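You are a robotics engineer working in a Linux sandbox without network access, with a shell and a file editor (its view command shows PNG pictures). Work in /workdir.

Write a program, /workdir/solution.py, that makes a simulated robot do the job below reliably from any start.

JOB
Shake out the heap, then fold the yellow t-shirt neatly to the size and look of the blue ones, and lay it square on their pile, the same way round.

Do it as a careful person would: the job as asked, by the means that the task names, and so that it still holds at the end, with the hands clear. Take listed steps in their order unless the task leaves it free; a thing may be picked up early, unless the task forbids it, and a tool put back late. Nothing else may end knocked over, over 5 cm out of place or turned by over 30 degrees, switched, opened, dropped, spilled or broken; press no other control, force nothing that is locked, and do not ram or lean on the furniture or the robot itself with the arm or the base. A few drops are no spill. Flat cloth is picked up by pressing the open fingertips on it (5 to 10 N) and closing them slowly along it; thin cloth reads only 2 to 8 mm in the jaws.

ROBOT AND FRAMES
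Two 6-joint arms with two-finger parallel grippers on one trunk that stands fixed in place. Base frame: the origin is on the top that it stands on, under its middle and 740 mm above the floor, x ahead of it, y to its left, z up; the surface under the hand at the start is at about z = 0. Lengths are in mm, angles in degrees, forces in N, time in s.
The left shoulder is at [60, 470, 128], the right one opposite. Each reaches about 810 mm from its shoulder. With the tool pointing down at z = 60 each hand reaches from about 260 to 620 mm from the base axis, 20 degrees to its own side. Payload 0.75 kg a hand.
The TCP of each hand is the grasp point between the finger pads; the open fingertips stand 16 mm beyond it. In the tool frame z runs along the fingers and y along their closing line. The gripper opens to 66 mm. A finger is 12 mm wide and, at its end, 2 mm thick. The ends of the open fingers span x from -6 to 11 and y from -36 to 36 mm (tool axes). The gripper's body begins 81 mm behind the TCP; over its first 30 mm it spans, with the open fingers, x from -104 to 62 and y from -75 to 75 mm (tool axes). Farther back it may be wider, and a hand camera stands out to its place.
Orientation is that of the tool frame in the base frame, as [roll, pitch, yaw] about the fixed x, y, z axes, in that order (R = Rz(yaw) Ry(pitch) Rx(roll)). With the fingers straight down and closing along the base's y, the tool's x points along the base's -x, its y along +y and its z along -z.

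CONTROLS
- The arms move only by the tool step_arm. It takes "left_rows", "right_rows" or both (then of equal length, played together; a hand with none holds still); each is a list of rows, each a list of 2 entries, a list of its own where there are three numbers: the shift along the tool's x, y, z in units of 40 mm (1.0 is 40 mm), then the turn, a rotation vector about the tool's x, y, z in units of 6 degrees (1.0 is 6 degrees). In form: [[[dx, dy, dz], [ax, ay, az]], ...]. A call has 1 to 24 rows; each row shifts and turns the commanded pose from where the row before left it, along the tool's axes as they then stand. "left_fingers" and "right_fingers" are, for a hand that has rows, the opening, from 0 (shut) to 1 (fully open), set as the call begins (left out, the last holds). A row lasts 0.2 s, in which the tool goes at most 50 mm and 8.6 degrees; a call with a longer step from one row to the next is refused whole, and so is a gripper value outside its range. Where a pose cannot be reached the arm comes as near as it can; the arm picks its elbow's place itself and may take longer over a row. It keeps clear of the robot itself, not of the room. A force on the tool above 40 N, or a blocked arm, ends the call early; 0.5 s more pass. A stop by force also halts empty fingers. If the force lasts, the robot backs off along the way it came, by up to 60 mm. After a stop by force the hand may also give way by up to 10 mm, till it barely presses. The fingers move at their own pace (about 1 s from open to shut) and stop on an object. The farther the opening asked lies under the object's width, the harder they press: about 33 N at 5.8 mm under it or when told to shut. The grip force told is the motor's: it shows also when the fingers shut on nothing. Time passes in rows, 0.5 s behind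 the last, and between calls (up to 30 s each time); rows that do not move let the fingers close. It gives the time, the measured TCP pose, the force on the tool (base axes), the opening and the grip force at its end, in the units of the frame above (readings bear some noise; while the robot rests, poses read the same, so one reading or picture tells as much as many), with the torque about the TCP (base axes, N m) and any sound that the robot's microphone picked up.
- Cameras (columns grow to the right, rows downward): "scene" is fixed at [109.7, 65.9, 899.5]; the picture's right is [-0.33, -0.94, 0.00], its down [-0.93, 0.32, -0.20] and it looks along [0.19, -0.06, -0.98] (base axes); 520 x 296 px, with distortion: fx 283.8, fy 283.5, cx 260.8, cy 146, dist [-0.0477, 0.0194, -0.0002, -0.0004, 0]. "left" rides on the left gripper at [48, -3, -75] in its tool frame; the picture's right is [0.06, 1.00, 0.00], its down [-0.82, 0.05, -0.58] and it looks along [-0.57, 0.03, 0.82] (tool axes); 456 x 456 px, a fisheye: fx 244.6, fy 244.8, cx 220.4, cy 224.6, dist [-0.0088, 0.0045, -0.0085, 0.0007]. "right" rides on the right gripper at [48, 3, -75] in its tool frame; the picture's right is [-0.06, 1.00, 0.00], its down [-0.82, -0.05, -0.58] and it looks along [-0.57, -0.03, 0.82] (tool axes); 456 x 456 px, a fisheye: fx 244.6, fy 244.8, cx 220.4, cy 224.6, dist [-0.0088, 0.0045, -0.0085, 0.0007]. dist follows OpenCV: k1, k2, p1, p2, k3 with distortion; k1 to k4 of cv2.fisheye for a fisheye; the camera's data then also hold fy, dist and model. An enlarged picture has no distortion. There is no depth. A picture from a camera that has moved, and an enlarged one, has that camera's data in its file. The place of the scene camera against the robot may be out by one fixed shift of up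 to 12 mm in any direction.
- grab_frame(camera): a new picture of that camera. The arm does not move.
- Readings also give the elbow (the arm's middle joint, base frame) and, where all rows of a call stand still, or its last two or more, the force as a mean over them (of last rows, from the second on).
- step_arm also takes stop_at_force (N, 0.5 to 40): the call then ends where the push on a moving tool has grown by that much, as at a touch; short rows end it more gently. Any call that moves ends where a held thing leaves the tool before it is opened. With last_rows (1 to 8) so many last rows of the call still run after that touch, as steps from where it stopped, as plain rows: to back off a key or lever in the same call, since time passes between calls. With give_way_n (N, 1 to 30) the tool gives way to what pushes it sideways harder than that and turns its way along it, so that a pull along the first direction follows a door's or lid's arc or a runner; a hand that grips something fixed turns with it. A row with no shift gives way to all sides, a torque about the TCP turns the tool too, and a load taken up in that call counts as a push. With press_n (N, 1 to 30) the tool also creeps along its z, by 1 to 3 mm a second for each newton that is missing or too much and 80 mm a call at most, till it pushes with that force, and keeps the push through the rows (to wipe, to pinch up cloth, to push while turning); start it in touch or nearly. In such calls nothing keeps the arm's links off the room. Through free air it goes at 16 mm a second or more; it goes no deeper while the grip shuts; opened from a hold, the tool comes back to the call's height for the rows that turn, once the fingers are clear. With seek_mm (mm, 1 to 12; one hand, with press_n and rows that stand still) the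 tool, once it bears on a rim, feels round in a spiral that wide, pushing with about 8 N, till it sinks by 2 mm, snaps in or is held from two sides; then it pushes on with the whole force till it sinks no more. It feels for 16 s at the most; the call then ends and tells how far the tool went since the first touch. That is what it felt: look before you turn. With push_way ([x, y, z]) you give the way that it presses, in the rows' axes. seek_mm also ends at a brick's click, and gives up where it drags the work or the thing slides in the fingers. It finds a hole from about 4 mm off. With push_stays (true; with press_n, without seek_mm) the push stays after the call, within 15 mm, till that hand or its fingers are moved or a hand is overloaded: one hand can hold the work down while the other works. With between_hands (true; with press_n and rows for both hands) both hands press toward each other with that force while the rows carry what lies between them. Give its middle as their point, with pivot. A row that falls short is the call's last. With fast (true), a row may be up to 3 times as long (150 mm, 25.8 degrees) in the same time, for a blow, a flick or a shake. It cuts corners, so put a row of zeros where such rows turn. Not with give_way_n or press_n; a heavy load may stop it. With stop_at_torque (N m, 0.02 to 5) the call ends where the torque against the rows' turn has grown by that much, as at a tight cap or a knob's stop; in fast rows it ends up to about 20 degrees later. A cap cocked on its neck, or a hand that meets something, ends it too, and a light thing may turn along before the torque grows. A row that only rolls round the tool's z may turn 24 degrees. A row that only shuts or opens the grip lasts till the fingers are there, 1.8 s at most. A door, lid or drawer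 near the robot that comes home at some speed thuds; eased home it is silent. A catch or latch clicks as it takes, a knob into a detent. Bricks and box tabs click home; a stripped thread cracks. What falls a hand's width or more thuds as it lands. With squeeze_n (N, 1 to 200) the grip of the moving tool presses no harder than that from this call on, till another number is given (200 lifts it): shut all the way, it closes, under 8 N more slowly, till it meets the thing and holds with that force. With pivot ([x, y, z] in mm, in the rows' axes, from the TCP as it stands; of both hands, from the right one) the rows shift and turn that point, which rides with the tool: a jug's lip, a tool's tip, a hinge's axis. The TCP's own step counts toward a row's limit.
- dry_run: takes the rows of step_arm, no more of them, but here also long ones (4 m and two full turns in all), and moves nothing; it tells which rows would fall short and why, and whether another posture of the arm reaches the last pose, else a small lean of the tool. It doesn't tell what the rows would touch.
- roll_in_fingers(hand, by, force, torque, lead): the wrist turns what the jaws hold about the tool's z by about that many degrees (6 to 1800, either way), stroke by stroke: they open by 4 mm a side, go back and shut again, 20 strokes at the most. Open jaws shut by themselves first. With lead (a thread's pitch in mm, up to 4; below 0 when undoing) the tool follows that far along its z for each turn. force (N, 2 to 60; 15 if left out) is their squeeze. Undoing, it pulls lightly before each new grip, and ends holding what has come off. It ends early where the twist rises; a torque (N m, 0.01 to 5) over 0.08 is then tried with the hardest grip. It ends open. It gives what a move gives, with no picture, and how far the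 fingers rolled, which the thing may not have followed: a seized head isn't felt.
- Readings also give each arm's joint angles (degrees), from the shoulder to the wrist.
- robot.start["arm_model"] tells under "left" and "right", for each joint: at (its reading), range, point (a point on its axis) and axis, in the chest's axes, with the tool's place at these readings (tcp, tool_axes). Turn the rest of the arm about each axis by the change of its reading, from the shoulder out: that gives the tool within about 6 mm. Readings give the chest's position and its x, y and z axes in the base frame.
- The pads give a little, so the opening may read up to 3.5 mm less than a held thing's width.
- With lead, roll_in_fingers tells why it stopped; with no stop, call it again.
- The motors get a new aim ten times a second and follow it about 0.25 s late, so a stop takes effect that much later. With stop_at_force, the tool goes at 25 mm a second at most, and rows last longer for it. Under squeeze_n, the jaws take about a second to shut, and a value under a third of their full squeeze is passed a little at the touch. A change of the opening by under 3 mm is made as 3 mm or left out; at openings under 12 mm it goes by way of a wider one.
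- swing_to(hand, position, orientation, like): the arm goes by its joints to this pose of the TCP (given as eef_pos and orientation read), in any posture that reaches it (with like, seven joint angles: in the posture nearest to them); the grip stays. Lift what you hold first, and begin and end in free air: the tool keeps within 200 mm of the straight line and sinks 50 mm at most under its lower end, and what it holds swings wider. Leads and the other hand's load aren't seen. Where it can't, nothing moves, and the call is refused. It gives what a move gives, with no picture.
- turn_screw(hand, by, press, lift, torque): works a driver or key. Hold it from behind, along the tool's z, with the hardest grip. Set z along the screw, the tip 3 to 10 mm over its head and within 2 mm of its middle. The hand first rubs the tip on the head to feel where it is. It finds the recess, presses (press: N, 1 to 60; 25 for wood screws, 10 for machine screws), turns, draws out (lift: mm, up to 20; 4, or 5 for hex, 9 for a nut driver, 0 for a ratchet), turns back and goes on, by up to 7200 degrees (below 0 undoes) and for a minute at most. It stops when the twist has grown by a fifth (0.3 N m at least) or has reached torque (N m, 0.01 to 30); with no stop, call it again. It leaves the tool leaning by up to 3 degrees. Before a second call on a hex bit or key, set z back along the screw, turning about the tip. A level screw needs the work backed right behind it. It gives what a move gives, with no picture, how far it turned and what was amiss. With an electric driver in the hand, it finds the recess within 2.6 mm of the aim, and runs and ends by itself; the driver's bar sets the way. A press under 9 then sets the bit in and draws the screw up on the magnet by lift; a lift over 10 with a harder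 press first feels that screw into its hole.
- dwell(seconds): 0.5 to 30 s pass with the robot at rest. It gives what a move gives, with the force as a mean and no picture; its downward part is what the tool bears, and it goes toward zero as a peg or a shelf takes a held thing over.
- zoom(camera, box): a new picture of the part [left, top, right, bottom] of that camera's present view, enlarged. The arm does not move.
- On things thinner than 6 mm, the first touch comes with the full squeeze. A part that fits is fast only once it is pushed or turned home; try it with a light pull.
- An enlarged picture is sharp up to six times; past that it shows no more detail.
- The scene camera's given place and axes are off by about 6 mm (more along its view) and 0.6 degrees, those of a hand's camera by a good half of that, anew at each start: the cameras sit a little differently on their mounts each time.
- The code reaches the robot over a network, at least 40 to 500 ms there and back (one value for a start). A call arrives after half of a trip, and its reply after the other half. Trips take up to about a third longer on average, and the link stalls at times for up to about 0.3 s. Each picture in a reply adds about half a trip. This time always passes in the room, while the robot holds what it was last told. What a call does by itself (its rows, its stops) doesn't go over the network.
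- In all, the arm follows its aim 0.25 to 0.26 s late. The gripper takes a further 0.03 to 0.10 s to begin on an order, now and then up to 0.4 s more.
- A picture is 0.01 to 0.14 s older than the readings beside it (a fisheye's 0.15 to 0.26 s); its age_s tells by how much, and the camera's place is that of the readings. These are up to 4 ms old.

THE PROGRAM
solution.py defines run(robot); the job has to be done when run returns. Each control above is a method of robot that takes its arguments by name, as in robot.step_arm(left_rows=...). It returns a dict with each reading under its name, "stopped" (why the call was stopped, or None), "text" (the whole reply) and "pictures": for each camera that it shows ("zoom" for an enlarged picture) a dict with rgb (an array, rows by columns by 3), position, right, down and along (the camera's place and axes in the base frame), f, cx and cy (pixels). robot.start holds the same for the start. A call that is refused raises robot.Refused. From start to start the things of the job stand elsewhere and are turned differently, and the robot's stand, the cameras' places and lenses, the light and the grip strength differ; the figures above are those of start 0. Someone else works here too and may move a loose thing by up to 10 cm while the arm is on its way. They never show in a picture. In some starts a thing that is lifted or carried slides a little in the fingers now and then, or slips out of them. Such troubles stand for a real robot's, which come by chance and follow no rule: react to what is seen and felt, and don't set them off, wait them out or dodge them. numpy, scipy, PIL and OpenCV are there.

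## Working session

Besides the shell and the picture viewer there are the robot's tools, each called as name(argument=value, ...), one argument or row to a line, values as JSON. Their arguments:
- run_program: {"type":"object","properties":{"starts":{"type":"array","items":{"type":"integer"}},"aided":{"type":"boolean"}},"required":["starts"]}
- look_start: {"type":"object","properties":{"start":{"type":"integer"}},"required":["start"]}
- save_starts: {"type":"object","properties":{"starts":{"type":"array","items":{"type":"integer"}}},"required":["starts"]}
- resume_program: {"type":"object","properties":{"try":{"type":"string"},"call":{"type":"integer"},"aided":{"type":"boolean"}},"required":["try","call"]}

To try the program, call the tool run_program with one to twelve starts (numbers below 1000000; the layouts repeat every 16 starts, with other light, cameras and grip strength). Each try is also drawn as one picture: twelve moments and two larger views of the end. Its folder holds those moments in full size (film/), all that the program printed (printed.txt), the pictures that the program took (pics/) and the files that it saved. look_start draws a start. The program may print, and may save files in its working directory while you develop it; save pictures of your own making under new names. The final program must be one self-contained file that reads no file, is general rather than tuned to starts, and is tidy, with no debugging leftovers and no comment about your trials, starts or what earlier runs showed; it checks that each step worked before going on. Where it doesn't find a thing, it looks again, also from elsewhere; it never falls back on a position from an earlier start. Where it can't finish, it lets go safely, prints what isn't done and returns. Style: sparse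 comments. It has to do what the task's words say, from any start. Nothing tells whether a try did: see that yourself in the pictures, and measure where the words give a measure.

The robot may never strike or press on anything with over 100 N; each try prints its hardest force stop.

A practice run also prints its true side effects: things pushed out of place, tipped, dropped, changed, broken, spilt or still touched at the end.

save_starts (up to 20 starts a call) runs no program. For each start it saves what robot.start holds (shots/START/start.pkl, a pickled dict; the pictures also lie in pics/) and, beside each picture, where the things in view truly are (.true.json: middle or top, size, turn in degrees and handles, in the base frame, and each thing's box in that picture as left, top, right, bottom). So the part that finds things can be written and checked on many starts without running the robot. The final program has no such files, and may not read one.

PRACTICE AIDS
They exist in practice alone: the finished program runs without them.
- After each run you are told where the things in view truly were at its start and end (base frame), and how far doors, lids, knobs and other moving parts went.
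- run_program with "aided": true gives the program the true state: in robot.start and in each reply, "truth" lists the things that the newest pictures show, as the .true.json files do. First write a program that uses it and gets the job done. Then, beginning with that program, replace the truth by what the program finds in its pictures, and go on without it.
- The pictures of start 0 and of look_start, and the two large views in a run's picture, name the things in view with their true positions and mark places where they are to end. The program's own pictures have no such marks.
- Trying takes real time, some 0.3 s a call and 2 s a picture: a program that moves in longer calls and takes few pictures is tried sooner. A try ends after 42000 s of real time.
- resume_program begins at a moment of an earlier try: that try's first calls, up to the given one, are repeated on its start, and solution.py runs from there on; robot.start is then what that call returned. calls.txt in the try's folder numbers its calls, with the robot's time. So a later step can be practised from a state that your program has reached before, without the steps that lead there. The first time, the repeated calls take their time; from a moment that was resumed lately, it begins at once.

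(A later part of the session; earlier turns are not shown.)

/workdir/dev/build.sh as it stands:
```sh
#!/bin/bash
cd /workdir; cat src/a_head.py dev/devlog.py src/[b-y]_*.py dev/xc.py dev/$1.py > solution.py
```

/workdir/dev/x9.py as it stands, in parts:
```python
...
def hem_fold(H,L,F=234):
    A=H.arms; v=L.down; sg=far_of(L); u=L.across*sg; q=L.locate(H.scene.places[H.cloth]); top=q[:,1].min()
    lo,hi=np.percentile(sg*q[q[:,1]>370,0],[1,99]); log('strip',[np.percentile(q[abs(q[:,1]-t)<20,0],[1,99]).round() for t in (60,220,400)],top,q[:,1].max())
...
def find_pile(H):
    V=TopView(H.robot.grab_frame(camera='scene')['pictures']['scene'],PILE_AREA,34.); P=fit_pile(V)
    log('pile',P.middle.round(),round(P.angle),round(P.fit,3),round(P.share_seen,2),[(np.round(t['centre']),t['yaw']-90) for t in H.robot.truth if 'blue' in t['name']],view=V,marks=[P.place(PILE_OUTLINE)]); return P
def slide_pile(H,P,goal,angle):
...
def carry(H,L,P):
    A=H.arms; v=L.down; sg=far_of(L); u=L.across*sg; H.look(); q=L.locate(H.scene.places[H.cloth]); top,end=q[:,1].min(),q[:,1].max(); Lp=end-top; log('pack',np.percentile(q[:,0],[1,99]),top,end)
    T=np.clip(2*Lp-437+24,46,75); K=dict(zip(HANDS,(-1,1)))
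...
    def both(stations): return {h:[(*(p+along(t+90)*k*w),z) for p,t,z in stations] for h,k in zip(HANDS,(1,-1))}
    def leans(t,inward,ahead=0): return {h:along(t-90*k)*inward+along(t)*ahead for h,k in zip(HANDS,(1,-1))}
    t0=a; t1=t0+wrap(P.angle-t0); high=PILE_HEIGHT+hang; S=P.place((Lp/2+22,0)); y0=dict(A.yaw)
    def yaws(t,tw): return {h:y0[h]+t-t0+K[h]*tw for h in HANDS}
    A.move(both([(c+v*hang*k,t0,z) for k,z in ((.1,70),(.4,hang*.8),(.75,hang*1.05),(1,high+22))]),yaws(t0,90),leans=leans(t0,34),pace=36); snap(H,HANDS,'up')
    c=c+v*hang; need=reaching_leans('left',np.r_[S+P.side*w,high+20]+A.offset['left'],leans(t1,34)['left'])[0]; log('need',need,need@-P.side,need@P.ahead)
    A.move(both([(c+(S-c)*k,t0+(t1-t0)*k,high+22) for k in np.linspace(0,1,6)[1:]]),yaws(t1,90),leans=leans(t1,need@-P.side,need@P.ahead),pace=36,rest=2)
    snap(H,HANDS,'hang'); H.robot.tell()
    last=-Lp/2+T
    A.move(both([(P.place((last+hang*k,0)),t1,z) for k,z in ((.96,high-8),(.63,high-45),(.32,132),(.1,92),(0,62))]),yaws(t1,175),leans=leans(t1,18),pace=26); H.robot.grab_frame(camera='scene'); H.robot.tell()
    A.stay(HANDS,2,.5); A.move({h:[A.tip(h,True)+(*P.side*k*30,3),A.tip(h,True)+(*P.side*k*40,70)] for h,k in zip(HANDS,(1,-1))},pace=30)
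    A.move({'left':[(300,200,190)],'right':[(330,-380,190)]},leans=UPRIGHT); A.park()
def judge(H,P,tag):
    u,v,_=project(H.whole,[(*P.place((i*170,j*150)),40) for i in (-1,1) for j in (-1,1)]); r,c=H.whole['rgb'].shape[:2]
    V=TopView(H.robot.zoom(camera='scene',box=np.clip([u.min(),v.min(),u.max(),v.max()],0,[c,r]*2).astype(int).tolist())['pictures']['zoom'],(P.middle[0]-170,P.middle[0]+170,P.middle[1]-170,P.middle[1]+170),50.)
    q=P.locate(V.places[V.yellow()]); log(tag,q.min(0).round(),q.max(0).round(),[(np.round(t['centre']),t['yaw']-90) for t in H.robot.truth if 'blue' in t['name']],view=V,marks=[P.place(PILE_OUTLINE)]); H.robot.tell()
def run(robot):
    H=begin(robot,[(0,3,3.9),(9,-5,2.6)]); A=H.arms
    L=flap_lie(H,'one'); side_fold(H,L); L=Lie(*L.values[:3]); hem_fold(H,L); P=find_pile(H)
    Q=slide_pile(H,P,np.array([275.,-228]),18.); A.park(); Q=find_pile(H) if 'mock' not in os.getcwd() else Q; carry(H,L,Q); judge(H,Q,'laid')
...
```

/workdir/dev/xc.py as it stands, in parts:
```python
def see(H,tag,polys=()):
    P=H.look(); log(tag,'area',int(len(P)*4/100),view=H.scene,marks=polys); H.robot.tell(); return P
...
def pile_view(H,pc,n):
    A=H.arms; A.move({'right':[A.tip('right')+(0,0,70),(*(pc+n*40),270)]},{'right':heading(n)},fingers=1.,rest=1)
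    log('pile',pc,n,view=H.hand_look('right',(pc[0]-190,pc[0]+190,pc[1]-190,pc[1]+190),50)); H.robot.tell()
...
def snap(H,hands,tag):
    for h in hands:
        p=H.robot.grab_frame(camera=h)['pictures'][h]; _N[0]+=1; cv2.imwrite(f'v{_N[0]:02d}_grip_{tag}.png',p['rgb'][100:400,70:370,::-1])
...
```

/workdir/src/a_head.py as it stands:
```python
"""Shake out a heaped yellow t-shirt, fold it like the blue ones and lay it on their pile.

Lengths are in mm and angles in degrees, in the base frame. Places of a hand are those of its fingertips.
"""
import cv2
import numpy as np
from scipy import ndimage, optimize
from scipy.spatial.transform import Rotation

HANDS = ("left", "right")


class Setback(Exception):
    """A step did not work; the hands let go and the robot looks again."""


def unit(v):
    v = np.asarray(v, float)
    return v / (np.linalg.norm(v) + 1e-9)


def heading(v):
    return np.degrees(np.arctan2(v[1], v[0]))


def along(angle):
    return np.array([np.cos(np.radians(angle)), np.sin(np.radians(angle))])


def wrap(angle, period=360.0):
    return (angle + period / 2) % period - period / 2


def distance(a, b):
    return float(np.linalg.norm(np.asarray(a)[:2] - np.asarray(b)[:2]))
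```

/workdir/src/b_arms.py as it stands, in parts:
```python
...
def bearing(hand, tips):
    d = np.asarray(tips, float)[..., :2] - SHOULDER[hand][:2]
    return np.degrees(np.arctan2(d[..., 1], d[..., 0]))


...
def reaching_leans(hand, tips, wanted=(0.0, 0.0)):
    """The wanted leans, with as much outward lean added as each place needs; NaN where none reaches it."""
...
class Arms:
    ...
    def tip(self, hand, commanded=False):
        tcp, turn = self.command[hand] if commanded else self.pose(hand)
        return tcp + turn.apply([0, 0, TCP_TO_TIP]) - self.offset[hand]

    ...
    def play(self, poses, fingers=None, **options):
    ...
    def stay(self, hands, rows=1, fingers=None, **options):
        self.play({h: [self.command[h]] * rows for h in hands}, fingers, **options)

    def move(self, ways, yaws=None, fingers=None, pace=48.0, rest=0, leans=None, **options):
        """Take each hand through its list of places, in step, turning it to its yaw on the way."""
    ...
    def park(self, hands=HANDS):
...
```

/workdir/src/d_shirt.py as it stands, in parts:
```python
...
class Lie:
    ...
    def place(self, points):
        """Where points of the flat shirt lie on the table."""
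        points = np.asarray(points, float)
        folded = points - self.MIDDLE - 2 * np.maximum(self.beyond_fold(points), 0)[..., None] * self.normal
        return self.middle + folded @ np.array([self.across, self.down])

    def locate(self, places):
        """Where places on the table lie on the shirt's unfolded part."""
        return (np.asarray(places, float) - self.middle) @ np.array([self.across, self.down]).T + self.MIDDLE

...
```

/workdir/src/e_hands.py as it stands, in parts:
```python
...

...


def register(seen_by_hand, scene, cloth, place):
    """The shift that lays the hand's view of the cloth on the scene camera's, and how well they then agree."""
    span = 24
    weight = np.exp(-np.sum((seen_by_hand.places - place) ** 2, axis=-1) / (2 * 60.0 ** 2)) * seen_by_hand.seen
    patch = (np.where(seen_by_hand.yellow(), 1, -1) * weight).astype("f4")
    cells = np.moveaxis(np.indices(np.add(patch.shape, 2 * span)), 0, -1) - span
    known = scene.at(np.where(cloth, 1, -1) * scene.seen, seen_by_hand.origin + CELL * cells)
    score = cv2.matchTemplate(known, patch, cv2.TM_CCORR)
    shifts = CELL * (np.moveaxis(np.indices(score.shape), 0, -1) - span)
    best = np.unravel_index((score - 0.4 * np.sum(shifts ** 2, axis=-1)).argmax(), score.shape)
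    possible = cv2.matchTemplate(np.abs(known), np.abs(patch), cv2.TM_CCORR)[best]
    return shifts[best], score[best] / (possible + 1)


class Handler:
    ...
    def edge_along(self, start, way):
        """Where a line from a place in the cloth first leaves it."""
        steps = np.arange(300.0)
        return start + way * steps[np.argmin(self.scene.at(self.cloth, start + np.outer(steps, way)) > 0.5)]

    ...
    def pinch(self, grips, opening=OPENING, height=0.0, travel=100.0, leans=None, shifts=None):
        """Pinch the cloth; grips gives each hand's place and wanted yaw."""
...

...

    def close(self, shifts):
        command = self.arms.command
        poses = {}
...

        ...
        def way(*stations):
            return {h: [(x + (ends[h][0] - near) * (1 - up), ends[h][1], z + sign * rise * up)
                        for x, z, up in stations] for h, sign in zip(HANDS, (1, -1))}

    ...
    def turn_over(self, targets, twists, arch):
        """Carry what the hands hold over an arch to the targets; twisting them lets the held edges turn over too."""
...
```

View /workdir/tmp/m.png

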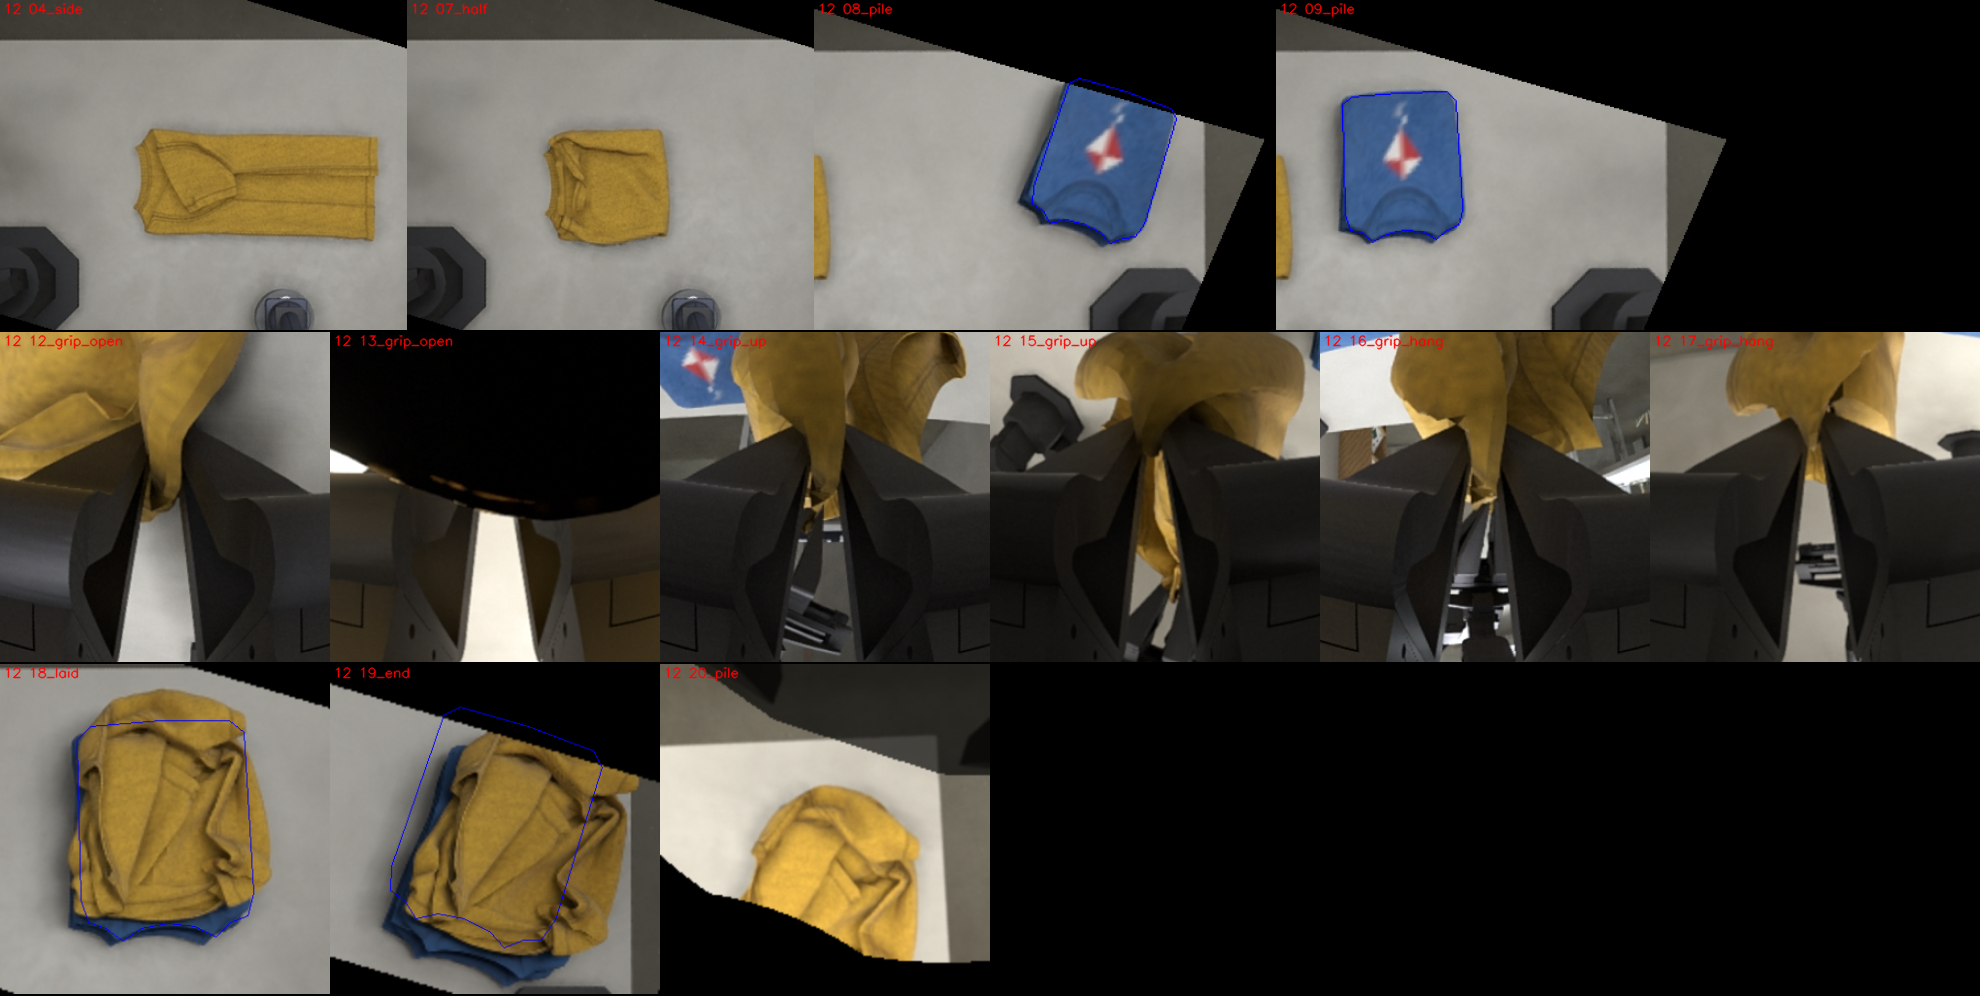

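```bash
cd /workdir; python3 - <<'E'
p='src/e_hands.py'; s=open(p).read()
s=s.replace('''def register(''','''def edge_lean(hand, place, inward, tilt):
    """A lean that keeps the outer finger of an edge clamp on the table and adds reach only along the edge."""
    edge = along(heading(inward) + 90)
    leans = inward * tilt + np.outer(np.arange(60.0), edge * np.sign(edge @ along(bearing(hand, place))))
    added = reaching_leans(hand, np.tile([*place + 14 * along(bearing(hand, place)), 8.0], (60, 1)), leans) - leans
    return leans[np.argmin(np.nan_to_num(np.linalg.norm(added, axis=1), nan=99.0).round())]


def register(''')
s=s.replace('''        self.arms.play({h: [(command[h][0] + (*np.multiply(shift, part), -2), command[h][1])
                            for part in (0.6, 1, 1, 1)] for h, shift in shifts.items()}, 0.0)''','''        poses = {}
        for hand, shift in shifts.items():
            tcp, turn = command[hand]
            sink = max(turn.apply([0, 0, 1])[:2] @ shift, 0)
            poses[hand] = [(tcp + np.r_[shift, -sink] * part - (0, 0, 2), turn) for part in (0.6, 1, 1, 1)]
        self.arms.play(poses, 0.0)''')
s=s.replace('''    def close(self''','''    def clamp(self, edges, yaws, bite, tilt, height):
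        """Close on all layers at an edge, the outer finger sweeping over the table; edges holds place and inward way."""
        opening = bite + 14
        grips = {h: (place + inward * (bite - opening / 2), yaws[h]) for h, (place, inward) in edges.items()}
        self.pinch(grips, opening / 66, height, shifts={h: inward * opening / 2 for h, (_, inward) in edges.items()},
                   leans={h: edge_lean(h, grips[h][0], inward, tilt) for h, (_, inward) in edges.items()})

    def close(self''')
open(p,'w').write(s)
s=open('dev/x9.py').read()
a=s.index('    mid=np.mean(np.percentile'); b=s.index('def find_pile')
s=s[:a]+'''    mid=np.mean(np.percentile(sg*q[abs(q[:,1]-80)<30,0],[1,99])); K=dict(zip(HANDS,(-1,1)))
    G={h:edge_along(H,edge_along(H,L.place([sg*(w-K[h]*25),350]),v)-v*20,u*K[h]) for h,w in zip(HANDS,(lo,hi))}
    H.clamp({h:(G[h],-u*K[h]) for h in HANDS},{'left':heading(v),'right':heading(-v)},34,10,3); snap(H,HANDS,'hem')
    half=distance(G['left'],G['right'])/2-30; D=L.place([0,top])[1]-155-20
    A.move({h:[(*A.tip(h)[:2]+v*D*.35,55),(*A.tip(h)[:2]+v*D,78)] for h in HANDS},pace=36)
    H.turn_over({h:L.place([sg*(mid+K[h]*half),2*(top+F)-L.locate(G[h])[1]+D+20]) for h in HANDS},{'left':165,'right':-150},arch=.92)
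    A.stay(HANDS,2,.5); A.move({h:[A.tip(h,True)+(*u*K[h]*24,2),A.tip(h,True)+(*u*K[h]*32,60)] for h in HANDS},pace=30)
    A.move({'left':[(230,300,150)],'right':[(350,-100,150)]}); A.park(); see(H,'half')
'''+s[b:]
a=s.index("    G={h:edge_along(H,L.place([0,top+T])"); b=s.index("    def both(")
s=s[:a]+'''    G={h:edge_along(H,L.place([0,top+T]),u*k) for h,k in K.items()}
    a=heading(-v); H.clamp({h:(G[h],-u*K[h]) for h in HANDS},dict.fromkeys(HANDS,a),42,14,10); snap(H,HANDS,'open')
    c=(G['left']+G['right'])/2; w=distance(G['left'],G['right'])/2-36; hang=Lp-T
'''+s[b:]
s=s.replace("leans=leans(t1,12),pace=26","leans=leans(t1,18),pace=26").replace("P.side*k*22,3","P.side*k*30,3").replace("P.side*k*32,70","P.side*k*40,70").replace("leans(t0,30)","leans(t0,34)").replace("leans(t1,30)","leans(t1,34)")
s=s.replace("np.array([300.,-135]),np.clip(P.angle,8,20)","np.array([275.,-228]),18.")
s=s.replace("    slide_pile(H,Q,P.middle,P.angle); A.park(); judge(H,P,'end'); pile_view(H,P.middle+P.ahead*40,P.ahead); A.park()\n","    pile_view(H,Q.middle+Q.ahead*60,Q.ahead); A.park()\n")
open('dev/x9.py','w').write(s)
E
dev/build.sh x9; SCENE=/workdir/runs/021_start12:1 python3 dev/mock.py 12 22:12:1 22:12:4 22:12:4 22:12:8 2>&1 | tail -30;  cut -c1-170 tmp/mock_start12/log.txt | grep -v truth | tail -46 | head -40
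```

```text
MOCK unreachable 24 left 16 [147. 219.  61.] {'D': 283, 'az': -81, 'q2': -9, 'q4': 136, 'q5': 17, 'q6': 52, 'q7': -179}
MOCK unreachable 24 left 17 [147. 219.  61.] {'D': 283, 'az': -81, 'q2': -9, 'q4': 136, 'q5': 17, 'q6': 52, 'q7': -179}
MOCK unreachable 25 left 0 [147. 200.  52.] {'D': 296, 'az': -82, 'q2': -5, 'q4': 133, 'q5': 18, 'q6': 51, 'q7': -179}
MOCK unreachable 25 left 1 [146. 199.  29.] {'D': 289, 'az': -82, 'q2': -1, 'q4': 134, 'q5': 19, 'q6': 46, 'q7': 179}
MOCK unreachable 26 left 0 [146. 199.  29.] {'D': 289, 'az': -82, 'q2': -1, 'q4': 134, 'q5': 19, 'q6': 46, 'q7': 179}
MOCK unreachable 26 left 1 [146. 199.  29.] {'D': 289, 'az': -82, 'q2': -1, 'q4': 134, 'q5': 19, 'q6': 46, 'q7': 179}
MOCK unreachable 26 left 2 [146. 199.  29.] {'D': 289, 'az': -82, 'q2': -1, 'q4': 134, 'q5': 19, 'q6': 46, 'q7': 179}
MOCK unreachable 26 left 3 [146. 199.  29.] {'D': 289, 'az': -82, 'q2': -1, 'q4': 134, 'q5': 19, 'q6': 46, 'q7': 179}
MOCK unreachable 27 left 0 [163. 199.  10.] {'D': 286, 'az': -79, 'q2': 3, 'q4': 135, 'q5': 21, 'q6': 41, 'q7': -180}
MOCK unreachable 27 left 1 [174. 198.   7.] {'D': 288, 'az': -76, 'q2': 3, 'q4': 135, 'q5': 21, 'q6': 40, 'q7': -178}
MOCK unreachable 27 left 2 [174. 198.   7.] {'D': 288, 'az': -76, 'q2': 3, 'q4': 135, 'q5': 21, 'q6': 40, 'q7': -178}
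MOCK unreachable 27 left 3 [174. 198.   7.] {'D': 288, 'az': -76, 'q2': 3, 'q4': 135, 'q5': 21, 'q6': 40, 'q7': -178}
MOCK unreachable 30 right 9 [ 273. -312.   99.] {'D': 297, 'az': 21, 'q2': -13, 'q4': 133, 'q5': 24, 'q6': 61, 'q7': -176}
MOCK unreachable 30 right 10 [ 262. -315.   79.] {'D': 279, 'az': 24, 'q2': -13, 'q4': 137, 'q5': 22, 'q6': 57, 'q7': 179}
MOCK unreachable 31 right 0 [ 262. -315.   79.] {'D': 279, 'az': 24, 'q2': -13, 'q4': 137, 'q5': 22, 'q6': 57, 'q7': 179}
MOCK unreachable 31 right 1 [ 262. -315.   79.] {'D': 279, 'az': 24, 'q2': -13, 'q4': 137, 'q5': 22, 'q6': 57, 'q7': 179}
MOCK unreachable 32 right 0 [ 268. -336.   81.] {'D': 279, 'az': 18, 'q2': -14, 'q4': 136, 'q5': 21, 'q6': 59, 'q7': 176}
MOCK unreachable 32 right 1 [ 272. -346.   97.] {'D': 288, 'az': 16, 'q2': -16, 'q4': 135, 'q5': 20, 'q6': 63, 'q7': 178}
MOCK unreachable 32 right 2 [ 273. -349.  123.] {'D': 303, 'az': 15, 'q2': -18, 'q4': 131, 'q5': 19, 'q6': 69, 'q7': 180}
MOCK unreachable 32 right 3 [ 274. -353.  149.] {'D': 320, 'az': 14, 'q2': -20, 'q4': 128, 'q5': 19, 'q6': 74, 'q7': -178}
MOCK unreachable 33 right 0 [ 280. -356.  154.] {'D': 329, 'az': 14, 'q2': -19, 'q4': 126, 'q5': 17, 'q6': 75, 'q7': -175}
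MOCK unreachable 33 right 1 [ 289. -360.  162.] {'D': 340, 'az': 15, 'q2': -19, 'q4': 123, 'q5': 14, 'q6': 77, 'q7': -172}
mock done 36 calls 84 s; cpu 1.1
  [8 t=7.2 +0] 4r  L[457 161  14] F[0 0 0] w3.5 g0.1 R[ 376 -159   14] F[0 0 0] w3.5 g0.0 
  [9 t=10.5 +0] 13r  L[206 169  34] F[0 0 0] w3.5 g0.1 R[ 278 -156   33] F[0 0 0] w3.5 g0.0 
  [10 t=11.6 +0] 2r  L[206 169  34] F[0 0 0] w23.099999999999998 g0.1 R[ 278 -156   33] F[0 0 0] w23.099999999999998 g0.0 
  [11 t=12.9 +0] 3r  L[185 197  74] F[0 0 0] w23.099999999999998 g0.1 R[ 243 -155   73] F[0 0 0] w23.099999999999998 g0.0 
  [12 t=16.4 +0] 14r  L[270 503 188] F[0 0 0] w23.099999999999998 g0.1 R[ 279 -505  227] F[0 0 0] w23.099999999999998 g0.0 
<v04> side area 787
strip [array([-95.,  89.]), array([-92.,  88.]), array([-93.,  90.])] 5.836317366197534 444.62774918454306
  [14 t=20.5 +0] 17r  L[ 141 -163   54] F[0 0 0] w48.0 g0.1 R[ 324 -143   54] F[0 0 0] w48.0 g0.0 
<v05> sight left [ 144. -151.] [0. 0.] 1.0 [0. 3. 2.]
<v06> sight right [ 311. -158.] [0. 0.] 1.0 [ 9.  -5.   1.3]
  [17 t=21.6 +0] 2r  L[ 142 -144   27] F[0 0 0] w48.0 g0.1 R[ 323 -163   27] F[0 0 0] w48.0 g0.0 
  [18 t=23.1 +0] 4r P L[ 142 -144   16] F[ 0  0 11] w48.0 g0.1 R[ 323 -163   16] F[ 0  0 11] w48.0 g0.0 
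  [19 t=24.6 +0] 4r  L[ 166 -144   10] F[0 0 0] w3.5 g0.1 R[ 299 -162   10] F[0 0 0] w3.5 g0.0 
  [22 t=26.3 +0] 5r  L[ 163 -227   92] F[0 0 0] w3.5 g0.1 R[ 297 -250   95] F[0 0 0] w3.5 g0.0 
  [23 t=31.2 +0] 21r  L[168 112  33] F[0 0 0] w3.5 g0.1 R[308  96  33] F[0 0 0] w3.5 g0.0 
  [24 t=32.3 +0] 2r  L[168 112  33] F[0 0 0] w33.0 g0.1 R[308  96  33] F[0 0 0] w33.0 g0.0 
  [25 t=33.8 +0] 4r  L[136 112  93] F[0 0 0] w33.0 g0.1 R[339  93  92] F[0 0 0] w33.0 g0.0 
  [26 t=35.7 +0] 6r  L[227 307 167] F[0 0 0] w33.0 g0.1 R[ 362 -105  167] F[0 0 0] w33.0 g0.0 
  [27 t=39.0 +0] 13r  L[270 503 188] F[0 0 0] w33.0 g0.1 R[ 279 -505  227] F[0 0 0] w33.0 g0.0 
<v09> half area 787
<v10> pile [ 314. -380.] -18 0.964 0.96 [(array([ 323., -369.,   31.]), -18.0), (array([ 313., -370.,   10.]), -21.0)]
slide 14 157 [ 48. -74.] [ 277. -230.]
  [30 t=43.3 +0] 18r  R[ 329 -523  110] F[0 0 0] w66.0 g0.0 
  [31 t=44.8 +0] 4r  R[ 338 -494   30] F[0 0 0] w66.0 g0.0 
  [32 t=47.3 +0] 9r  R[ 357 -298   30] F[0 0 0] w66.0 g0.0 
  [33 t=48.8 +0] 4r  R[ 373 -345  145] F[0 0 0] w66.0 g0.0 
  [34 t=52.1 +0] 13r  R[ 279 -505  227] F[0 0 0] w66.0 g0.0 
pack [-100.33047383   95.88247661] 0.0071342363082465 246.11312848189144
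  [36 t=56.4 +0] 18r  L[147 219  61] F[0 0 0] w56.0 g0.1 R[334 194  54] F[0 0 0] w56.0 g0.0 
<v11> sight left [150. 196.] [0. 0.] 1.0 [0. 3. 2.]
<v12> sight right [321. 192.] [0. 0.] 1.0 [ 9.  -5.   1.3]
  [39 t=57.5 +0] 2r  L[146 199  29] F[0 0 0] w56.0 g0.1 R[333 174  22] F[0 0 0] w56.0 g0.0 
  [40 t=59.0 +0] 4r P L[146 199  16] F[ 0  0 11] w56.0 g0.1 R[333 174  16] F[ 0  0 11] w56.0 g0.0 
  [41 t=60.5 +0] 4r  L[174 198   7] F[0 0 0] w3.5 g0.1 R[305 175   8] F[0 0 0] w3.5 g0.0 
  [44 t=63.6 +0] 12r  L[160  28 250] F[0 0 0] w3.5 g0.1 R[310  10 250] F[0 0 0] w3.5 g0.0 
need [ 16.42377116 -42.77559697] 45.75723463925178 2.401548175152466
  [47 t=66.7 +0] 12r  L[ 391 -111  248] F[0 0 0] w3.5 g0.1 R[ 447 -262  248] F[0 0 0] w3.5 g0.0 
  [50 t=69.6 +0] 11r  L[ 210 -175   78] F[0 0 0] w3.5 g0.1 R[ 262 -315   79] F[0 0 0] w3.5 g0.0 
  [52 t=70.7 +0] 2r  L[ 210 -175   78] F[0 0 0] w33.0 g0.1 R[ 262 -315   79] F[0 0 0] w33.0 g0.0 
  [53 t=72.2 +0] 4r  L[ 198 -138  149] F[0 0 0] w33.0 g0.1 R[ 274 -353  149] F[0 0 0] w33.0 g0.0 
```

```bash
cd /workdir; ls; ls src dev runs; cat dev/build.sh; wc -l src/*.py dev/*.py
```

```text
dev
pics
runs
shots
solution.py
src
start0
tmp
dev:
build.sh
cam.py
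devlog.py
e1.py
e2.py
e3.py
e4.py
e5.py
e6.py
e7.py
lib0.py
mock.py
off.py
rv.py
sheet.py
show.py
t1.py
vs.py
x1.py
x2.py
x3.py
x4.py
x5.py
x6.py
x7.py
x8.py
x9.py
xc.py

runs:
002_start1
003_start0
004_start0
005_start0
006_start0
006_start1
006_start10
006_start11
006_start2
006_start3
006_start4
006_start5
006_start6
006_start7
006_start8
006_start9
007_start0
007_start1
007_start14
007_start2
007_start3
007_start6
008_start7
009_start7
011_start7
012_start0
013_start12
014_start0
014_start10
014_start12
014_start13
014_start15
014_start2
014_start3
014_start4
014_start5
014_start7
014_start8
014_start9
015_start12
016_start12
017_start0
018_start12
019_start12
020_start12
021_start12
022_start12
023_start12

src:
a_head.py
b_arms.py
c_view.py
d_shirt.py
d_tpile.py
e_hands.py
#!/bin/bash
cd /workdir; cat src/a_head.py dev/devlog.py src/[b-y]_*.py dev/xc.py dev/$1.py > solution.py
   36 src/a_head.py
  150 src/b_arms.py
  101 src/c_view.py
   78 src/d_shirt.py
   46 src/d_tpile.py
  183 src/e_hands.py
   23 dev/cam.py
   36 dev/devlog.py
   26 dev/e1.py
   24 dev/e2.py
   34 dev/e3.py
   25 dev/e4.py
   24 dev/e5.py
   18 dev/e6.py
   50 dev/e7.py
  185 dev/lib0.py
   43 dev/mock.py
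   27 dev/off.py
   17 dev/rv.py
   20 dev/sheet.py
   18 dev/show.py
   41 dev/t1.py
   22 dev/vs.py
   73 dev/x1.py
   25 dev/x2.py
   10 dev/x3.py
   56 dev/x4.py
   42 dev/x5.py
   31 dev/x6.py
   45 dev/x7.py
   55 dev/x8.py
   66 dev/x9.py
   21 dev/xc.py
 1651 total
```

```bash
cd /workdir; cat src/a_head.py src/b_arms.py
```

```text
"""Shake out a heaped yellow t-shirt, fold it like the blue ones and lay it on their pile.

Lengths are in mm and angles in degrees, in the base frame. Places of a hand are those of its fingertips.
"""
import cv2
import numpy as np
from scipy import ndimage, optimize
from scipy.spatial.transform import Rotation

HANDS = ("left", "right")


class Setback(Exception):
    """A step did not work; the hands let go and the robot looks again."""


def unit(v):
    v = np.asarray(v, float)
    return v / (np.linalg.norm(v) + 1e-9)


def heading(v):
    return np.degrees(np.arctan2(v[1], v[0]))


def along(angle):
    return np.array([np.cos(np.radians(angle)), np.sin(np.radians(angle))])


def wrap(angle, period=360.0):
    return (angle + period / 2) % period - period / 2


def distance(a, b):
    return float(np.linalg.norm(np.asarray(a)[:2] - np.asarray(b)[:2]))


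# ---------------------------------------------------------------- arms

SHOULDER = {"left": np.array([60.0, 470.0, 128.0]), "right": np.array([60.0, -470.0, 128.0])}
UPPER_ARM, FOREARM, WRIST_TO_TIP, TCP_TO_TIP = 306.0, 300.0, 216.0, 16.0
LONGEST_SPAN = 588.0
ROW_TURN = 8.2
UPRIGHT = dict.fromkeys(HANDS, (0.0, 0.0))
PARK = {"left": (270.0, 500.0, 170.0), "right": (270.0, -500.0, 210.0)}


def bearing(hand, tips):
    d = np.asarray(tips, float)[..., :2] - SHOULDER[hand][:2]
    return np.degrees(np.arctan2(d[..., 1], d[..., 0]))


def free_yaw(hand, place, angle):
    """The angle as a yaw within the wrist's range at that place."""
    return float(bearing(hand, place) + wrap(angle - bearing(hand, place)))


def tool_axis(leans):
    """The fingers' direction for a lean: a level vector that points where the tips point, its length in degrees."""
    angle = np.linalg.norm(leans, axis=-1, keepdims=True) + 1e-9
    return np.concatenate([leans / angle * np.sin(np.radians(angle)), -np.cos(np.radians(angle))], axis=-1)


def reaching_leans(hand, tips, wanted=(0.0, 0.0)):
    """The wanted leans, with as much outward lean added as each place needs; NaN where none reaches it."""
    d = np.atleast_2d(tips) - SHOULDER[hand]
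    outward = d[:, None, :2] / np.linalg.norm(d[:, None, :2], axis=-1, keepdims=True)
    leans = np.reshape(wanted, (-1, 1, 2)) + np.arange(131.0)[:, None] * outward
    axis = tool_axis(leans)
    wrist = d[:, None] - WRIST_TO_TIP * axis
    out, span = np.linalg.norm(wrist[..., :2], axis=-1), np.linalg.norm(wrist, axis=-1)
    cosine = (UPPER_ARM ** 2 + span ** 2 - FOREARM ** 2) / (2 * UPPER_ARM * span)
    upper = np.arctan2(wrist[..., 2], out) + np.arccos(np.clip(cosine, -1, 1))
    elbow = UPPER_ARM * np.dstack([wrist[..., :2] * (np.cos(upper) / out)[..., None], np.sin(upper)])
    bend = np.sum((wrist - elbow) * axis, axis=-1) / FOREARM
    ok = (span < LONGEST_SPAN) & (upper > np.radians(13)) & (bend > -0.45)
    return np.where(ok.any(1)[:, None], leans[np.arange(len(d)), ok.argmax(1)], np.nan)


def tool_poses(hand, tips, leans, yaws, twists):
    """TCP places and tool rotations for rows of fingertip places, leans, yaws and small extra turns."""
    out, toward = bearing(hand, tips), np.degrees(np.arctan2(leans[:, 1], leans[:, 0]))
    angles = np.c_[toward, 180 - np.linalg.norm(leans, axis=1), toward - np.clip(yaws, out - 157, out + 157)]
    turns = Rotation.from_rotvec(twists) * Rotation.from_euler("ZYZ", angles, degrees=True)
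    return tips - turns.apply([0, 0, TCP_TO_TIP]), turns


class Arms:
    """Moves the fingertips along ways given in the scene camera's frame."""

    def __init__(self, robot):
        self.robot = robot
        self.readings = dict(robot.start)
        self.offset = {h: np.zeros(3) for h in HANDS}
        self.command = {h: self.pose(h) for h in HANDS}
        self.yaw = {h: heading(-self.pose(h)[1].apply([1, 0, 0])) for h in HANDS}
        self.lean = {h: np.zeros(2) for h in HANDS}

    def pose(self, hand):
        return (np.array(self.readings[hand + "_eef_pos"], float),
                Rotation.from_euler("xyz", self.readings[hand + "_orientation"], degrees=True))

    def tip(self, hand, commanded=False):
        tcp, turn = self.command[hand] if commanded else self.pose(hand)
        return tcp + turn.apply([0, 0, TCP_TO_TIP]) - self.offset[hand]

    def width(self, hand):
        return self.readings[hand + "_grip_width"]

    def play(self, poses, fingers=None, **options):
        count = len(next(iter(poses.values())))
        for first in range(0, count, 24):
            call = dict(options)
            for hand, path in poses.items():
                call[hand + "_rows"] = [self._row(hand, *pose) for pose in path[first:first + 24]]
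                if fingers is not None:
                    call[hand + "_fingers"] = fingers
            reply = self.robot.step_arm(**call)
            self.readings.update(reply)
            trouble = reply["stopped"] or next((k for k in reply if "out of reach" in k), None)
            for hand in poses:
                if trouble or "press_n" in options or np.linalg.norm(self.tip(hand) - self.tip(hand, True)) > 40:
                    self.command[hand] = self.pose(hand)
            if trouble:
                raise Setback(trouble)

    def _row(self, hand, tcp, turn):
        last_tcp, last_turn = self.command[hand]
        self.command[hand] = (tcp, turn)
        return [(last_turn.inv().apply(tcp - last_tcp) / 40).tolist(),
                ((last_turn.inv() * turn).as_rotvec(degrees=True) / 6).tolist()]

    def stay(self, hands, rows=1, fingers=None, **options):
        self.play({h: [self.command[h]] * rows for h in hands}, fingers, **options)

    def move(self, ways, yaws=None, fingers=None, pace=48.0, rest=0, leans=None, **options):
        """Take each hand through its list of places, in step, turning it to its yaw on the way."""
        ways = {h: np.vstack([self.tip(h, True), way]) + self.offset[h] for h, way in ways.items()}
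        legs = np.max([np.linalg.norm(np.diff(way, axis=0), axis=1) for way in ways.values()], axis=0)
        knots = np.r_[0, np.cumsum(legs + 0.01)]
        share = np.linspace(0, 1, int(knots[-1] / 6) + 20)
        tracks, effort = {}, 1e-6
        for hand, way in ways.items():
            tips = np.stack([np.interp(share * knots[-1], knots, column) for column in way.T], axis=1)
            out = tips[:, :2] - SHOULDER[hand][:2]
            nearest = np.interp(tips[:, 2:], (0, 120, 260), (202, 175, 130))
            tips[:, :2] += out * np.maximum(nearest / np.linalg.norm(out, axis=1, keepdims=True) - 1, 0)
            tips[0] = way[0]
            wanted = np.asarray((leans or self.lean)[hand], float)
            lean = reaching_leans(hand, tips, self.lean[hand] + np.outer(share, wanted - self.lean[hand]))
            beyond = np.isnan(lean[:, 0])
            if beyond[len(beyond) // 4:].any():
                raise Setback(f"the {hand} hand cannot reach {way[-1].round()}")
            lean[beyond] = lean[~beyond][0]
            yaw = self.yaw[hand] + share * ((yaws or self.yaw)[hand] - self.yaw[hand])
            first = tool_poses(hand, tips[:1], lean[:1], yaw[:1], np.zeros((1, 3)))[1][0]
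            twists = np.outer(1 - share, (self.command[hand][1] * first.inv()).as_rotvec())
            tracks[hand] = np.c_[tips, lean, yaw, twists]
            tcps, turns = tool_poses(hand, tips, lean, yaw, twists)
            effort = np.maximum(effort, np.linalg.norm(np.diff(tcps, axis=0), axis=1) / pace)
            effort = np.maximum(effort, np.degrees((turns[:-1].inv() * turns[1:]).magnitude()) / ROW_TURN)
        effort = np.r_[0, np.cumsum(effort)]
        marks = np.r_[np.linspace(0, effort[-1], int(effort[-1]) + 2)[1:], [effort[-1]] * rest]
        poses = {}
        for hand, track in tracks.items():
            rows = np.stack([np.interp(marks, effort, column) for column in track.T], axis=1)
            tcps, turns = tool_poses(hand, rows[:, :3], rows[:, 3:5], rows[:, 5], rows[:, 6:])
            poses[hand] = [(tcps[i], turns[i]) for i in range(len(marks))]
            self.yaw[hand] = rows[-1, 5]
            self.lean[hand] = np.asarray((leans or self.lean)[hand], float)
        self.play(poses, fingers, **options)

    def shake(self, hands, stroke):
        swings = (0.8, 1.0, 0.2, 0.0, 0.8, 1.0, 0.2, 0.0, 0.0)
        self.play({h: [(self.command[h][0] + k * np.asarray(stroke), self.command[h][1]) for k in swings]
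                   for h in hands}, fast=True)

    def park(self, hands=HANDS):
        ways = {}
        for hand in hands:
            x, y, z = self.tip(hand)
            if distance((x, y), PARK[hand]) > 30:
                ways[hand] = [(x, y, max(z, 110)), PARK[hand]]
        if ways:
            self.move(ways, {"left": -30.0, "right": 30.0}, leans=UPRIGHT)
```

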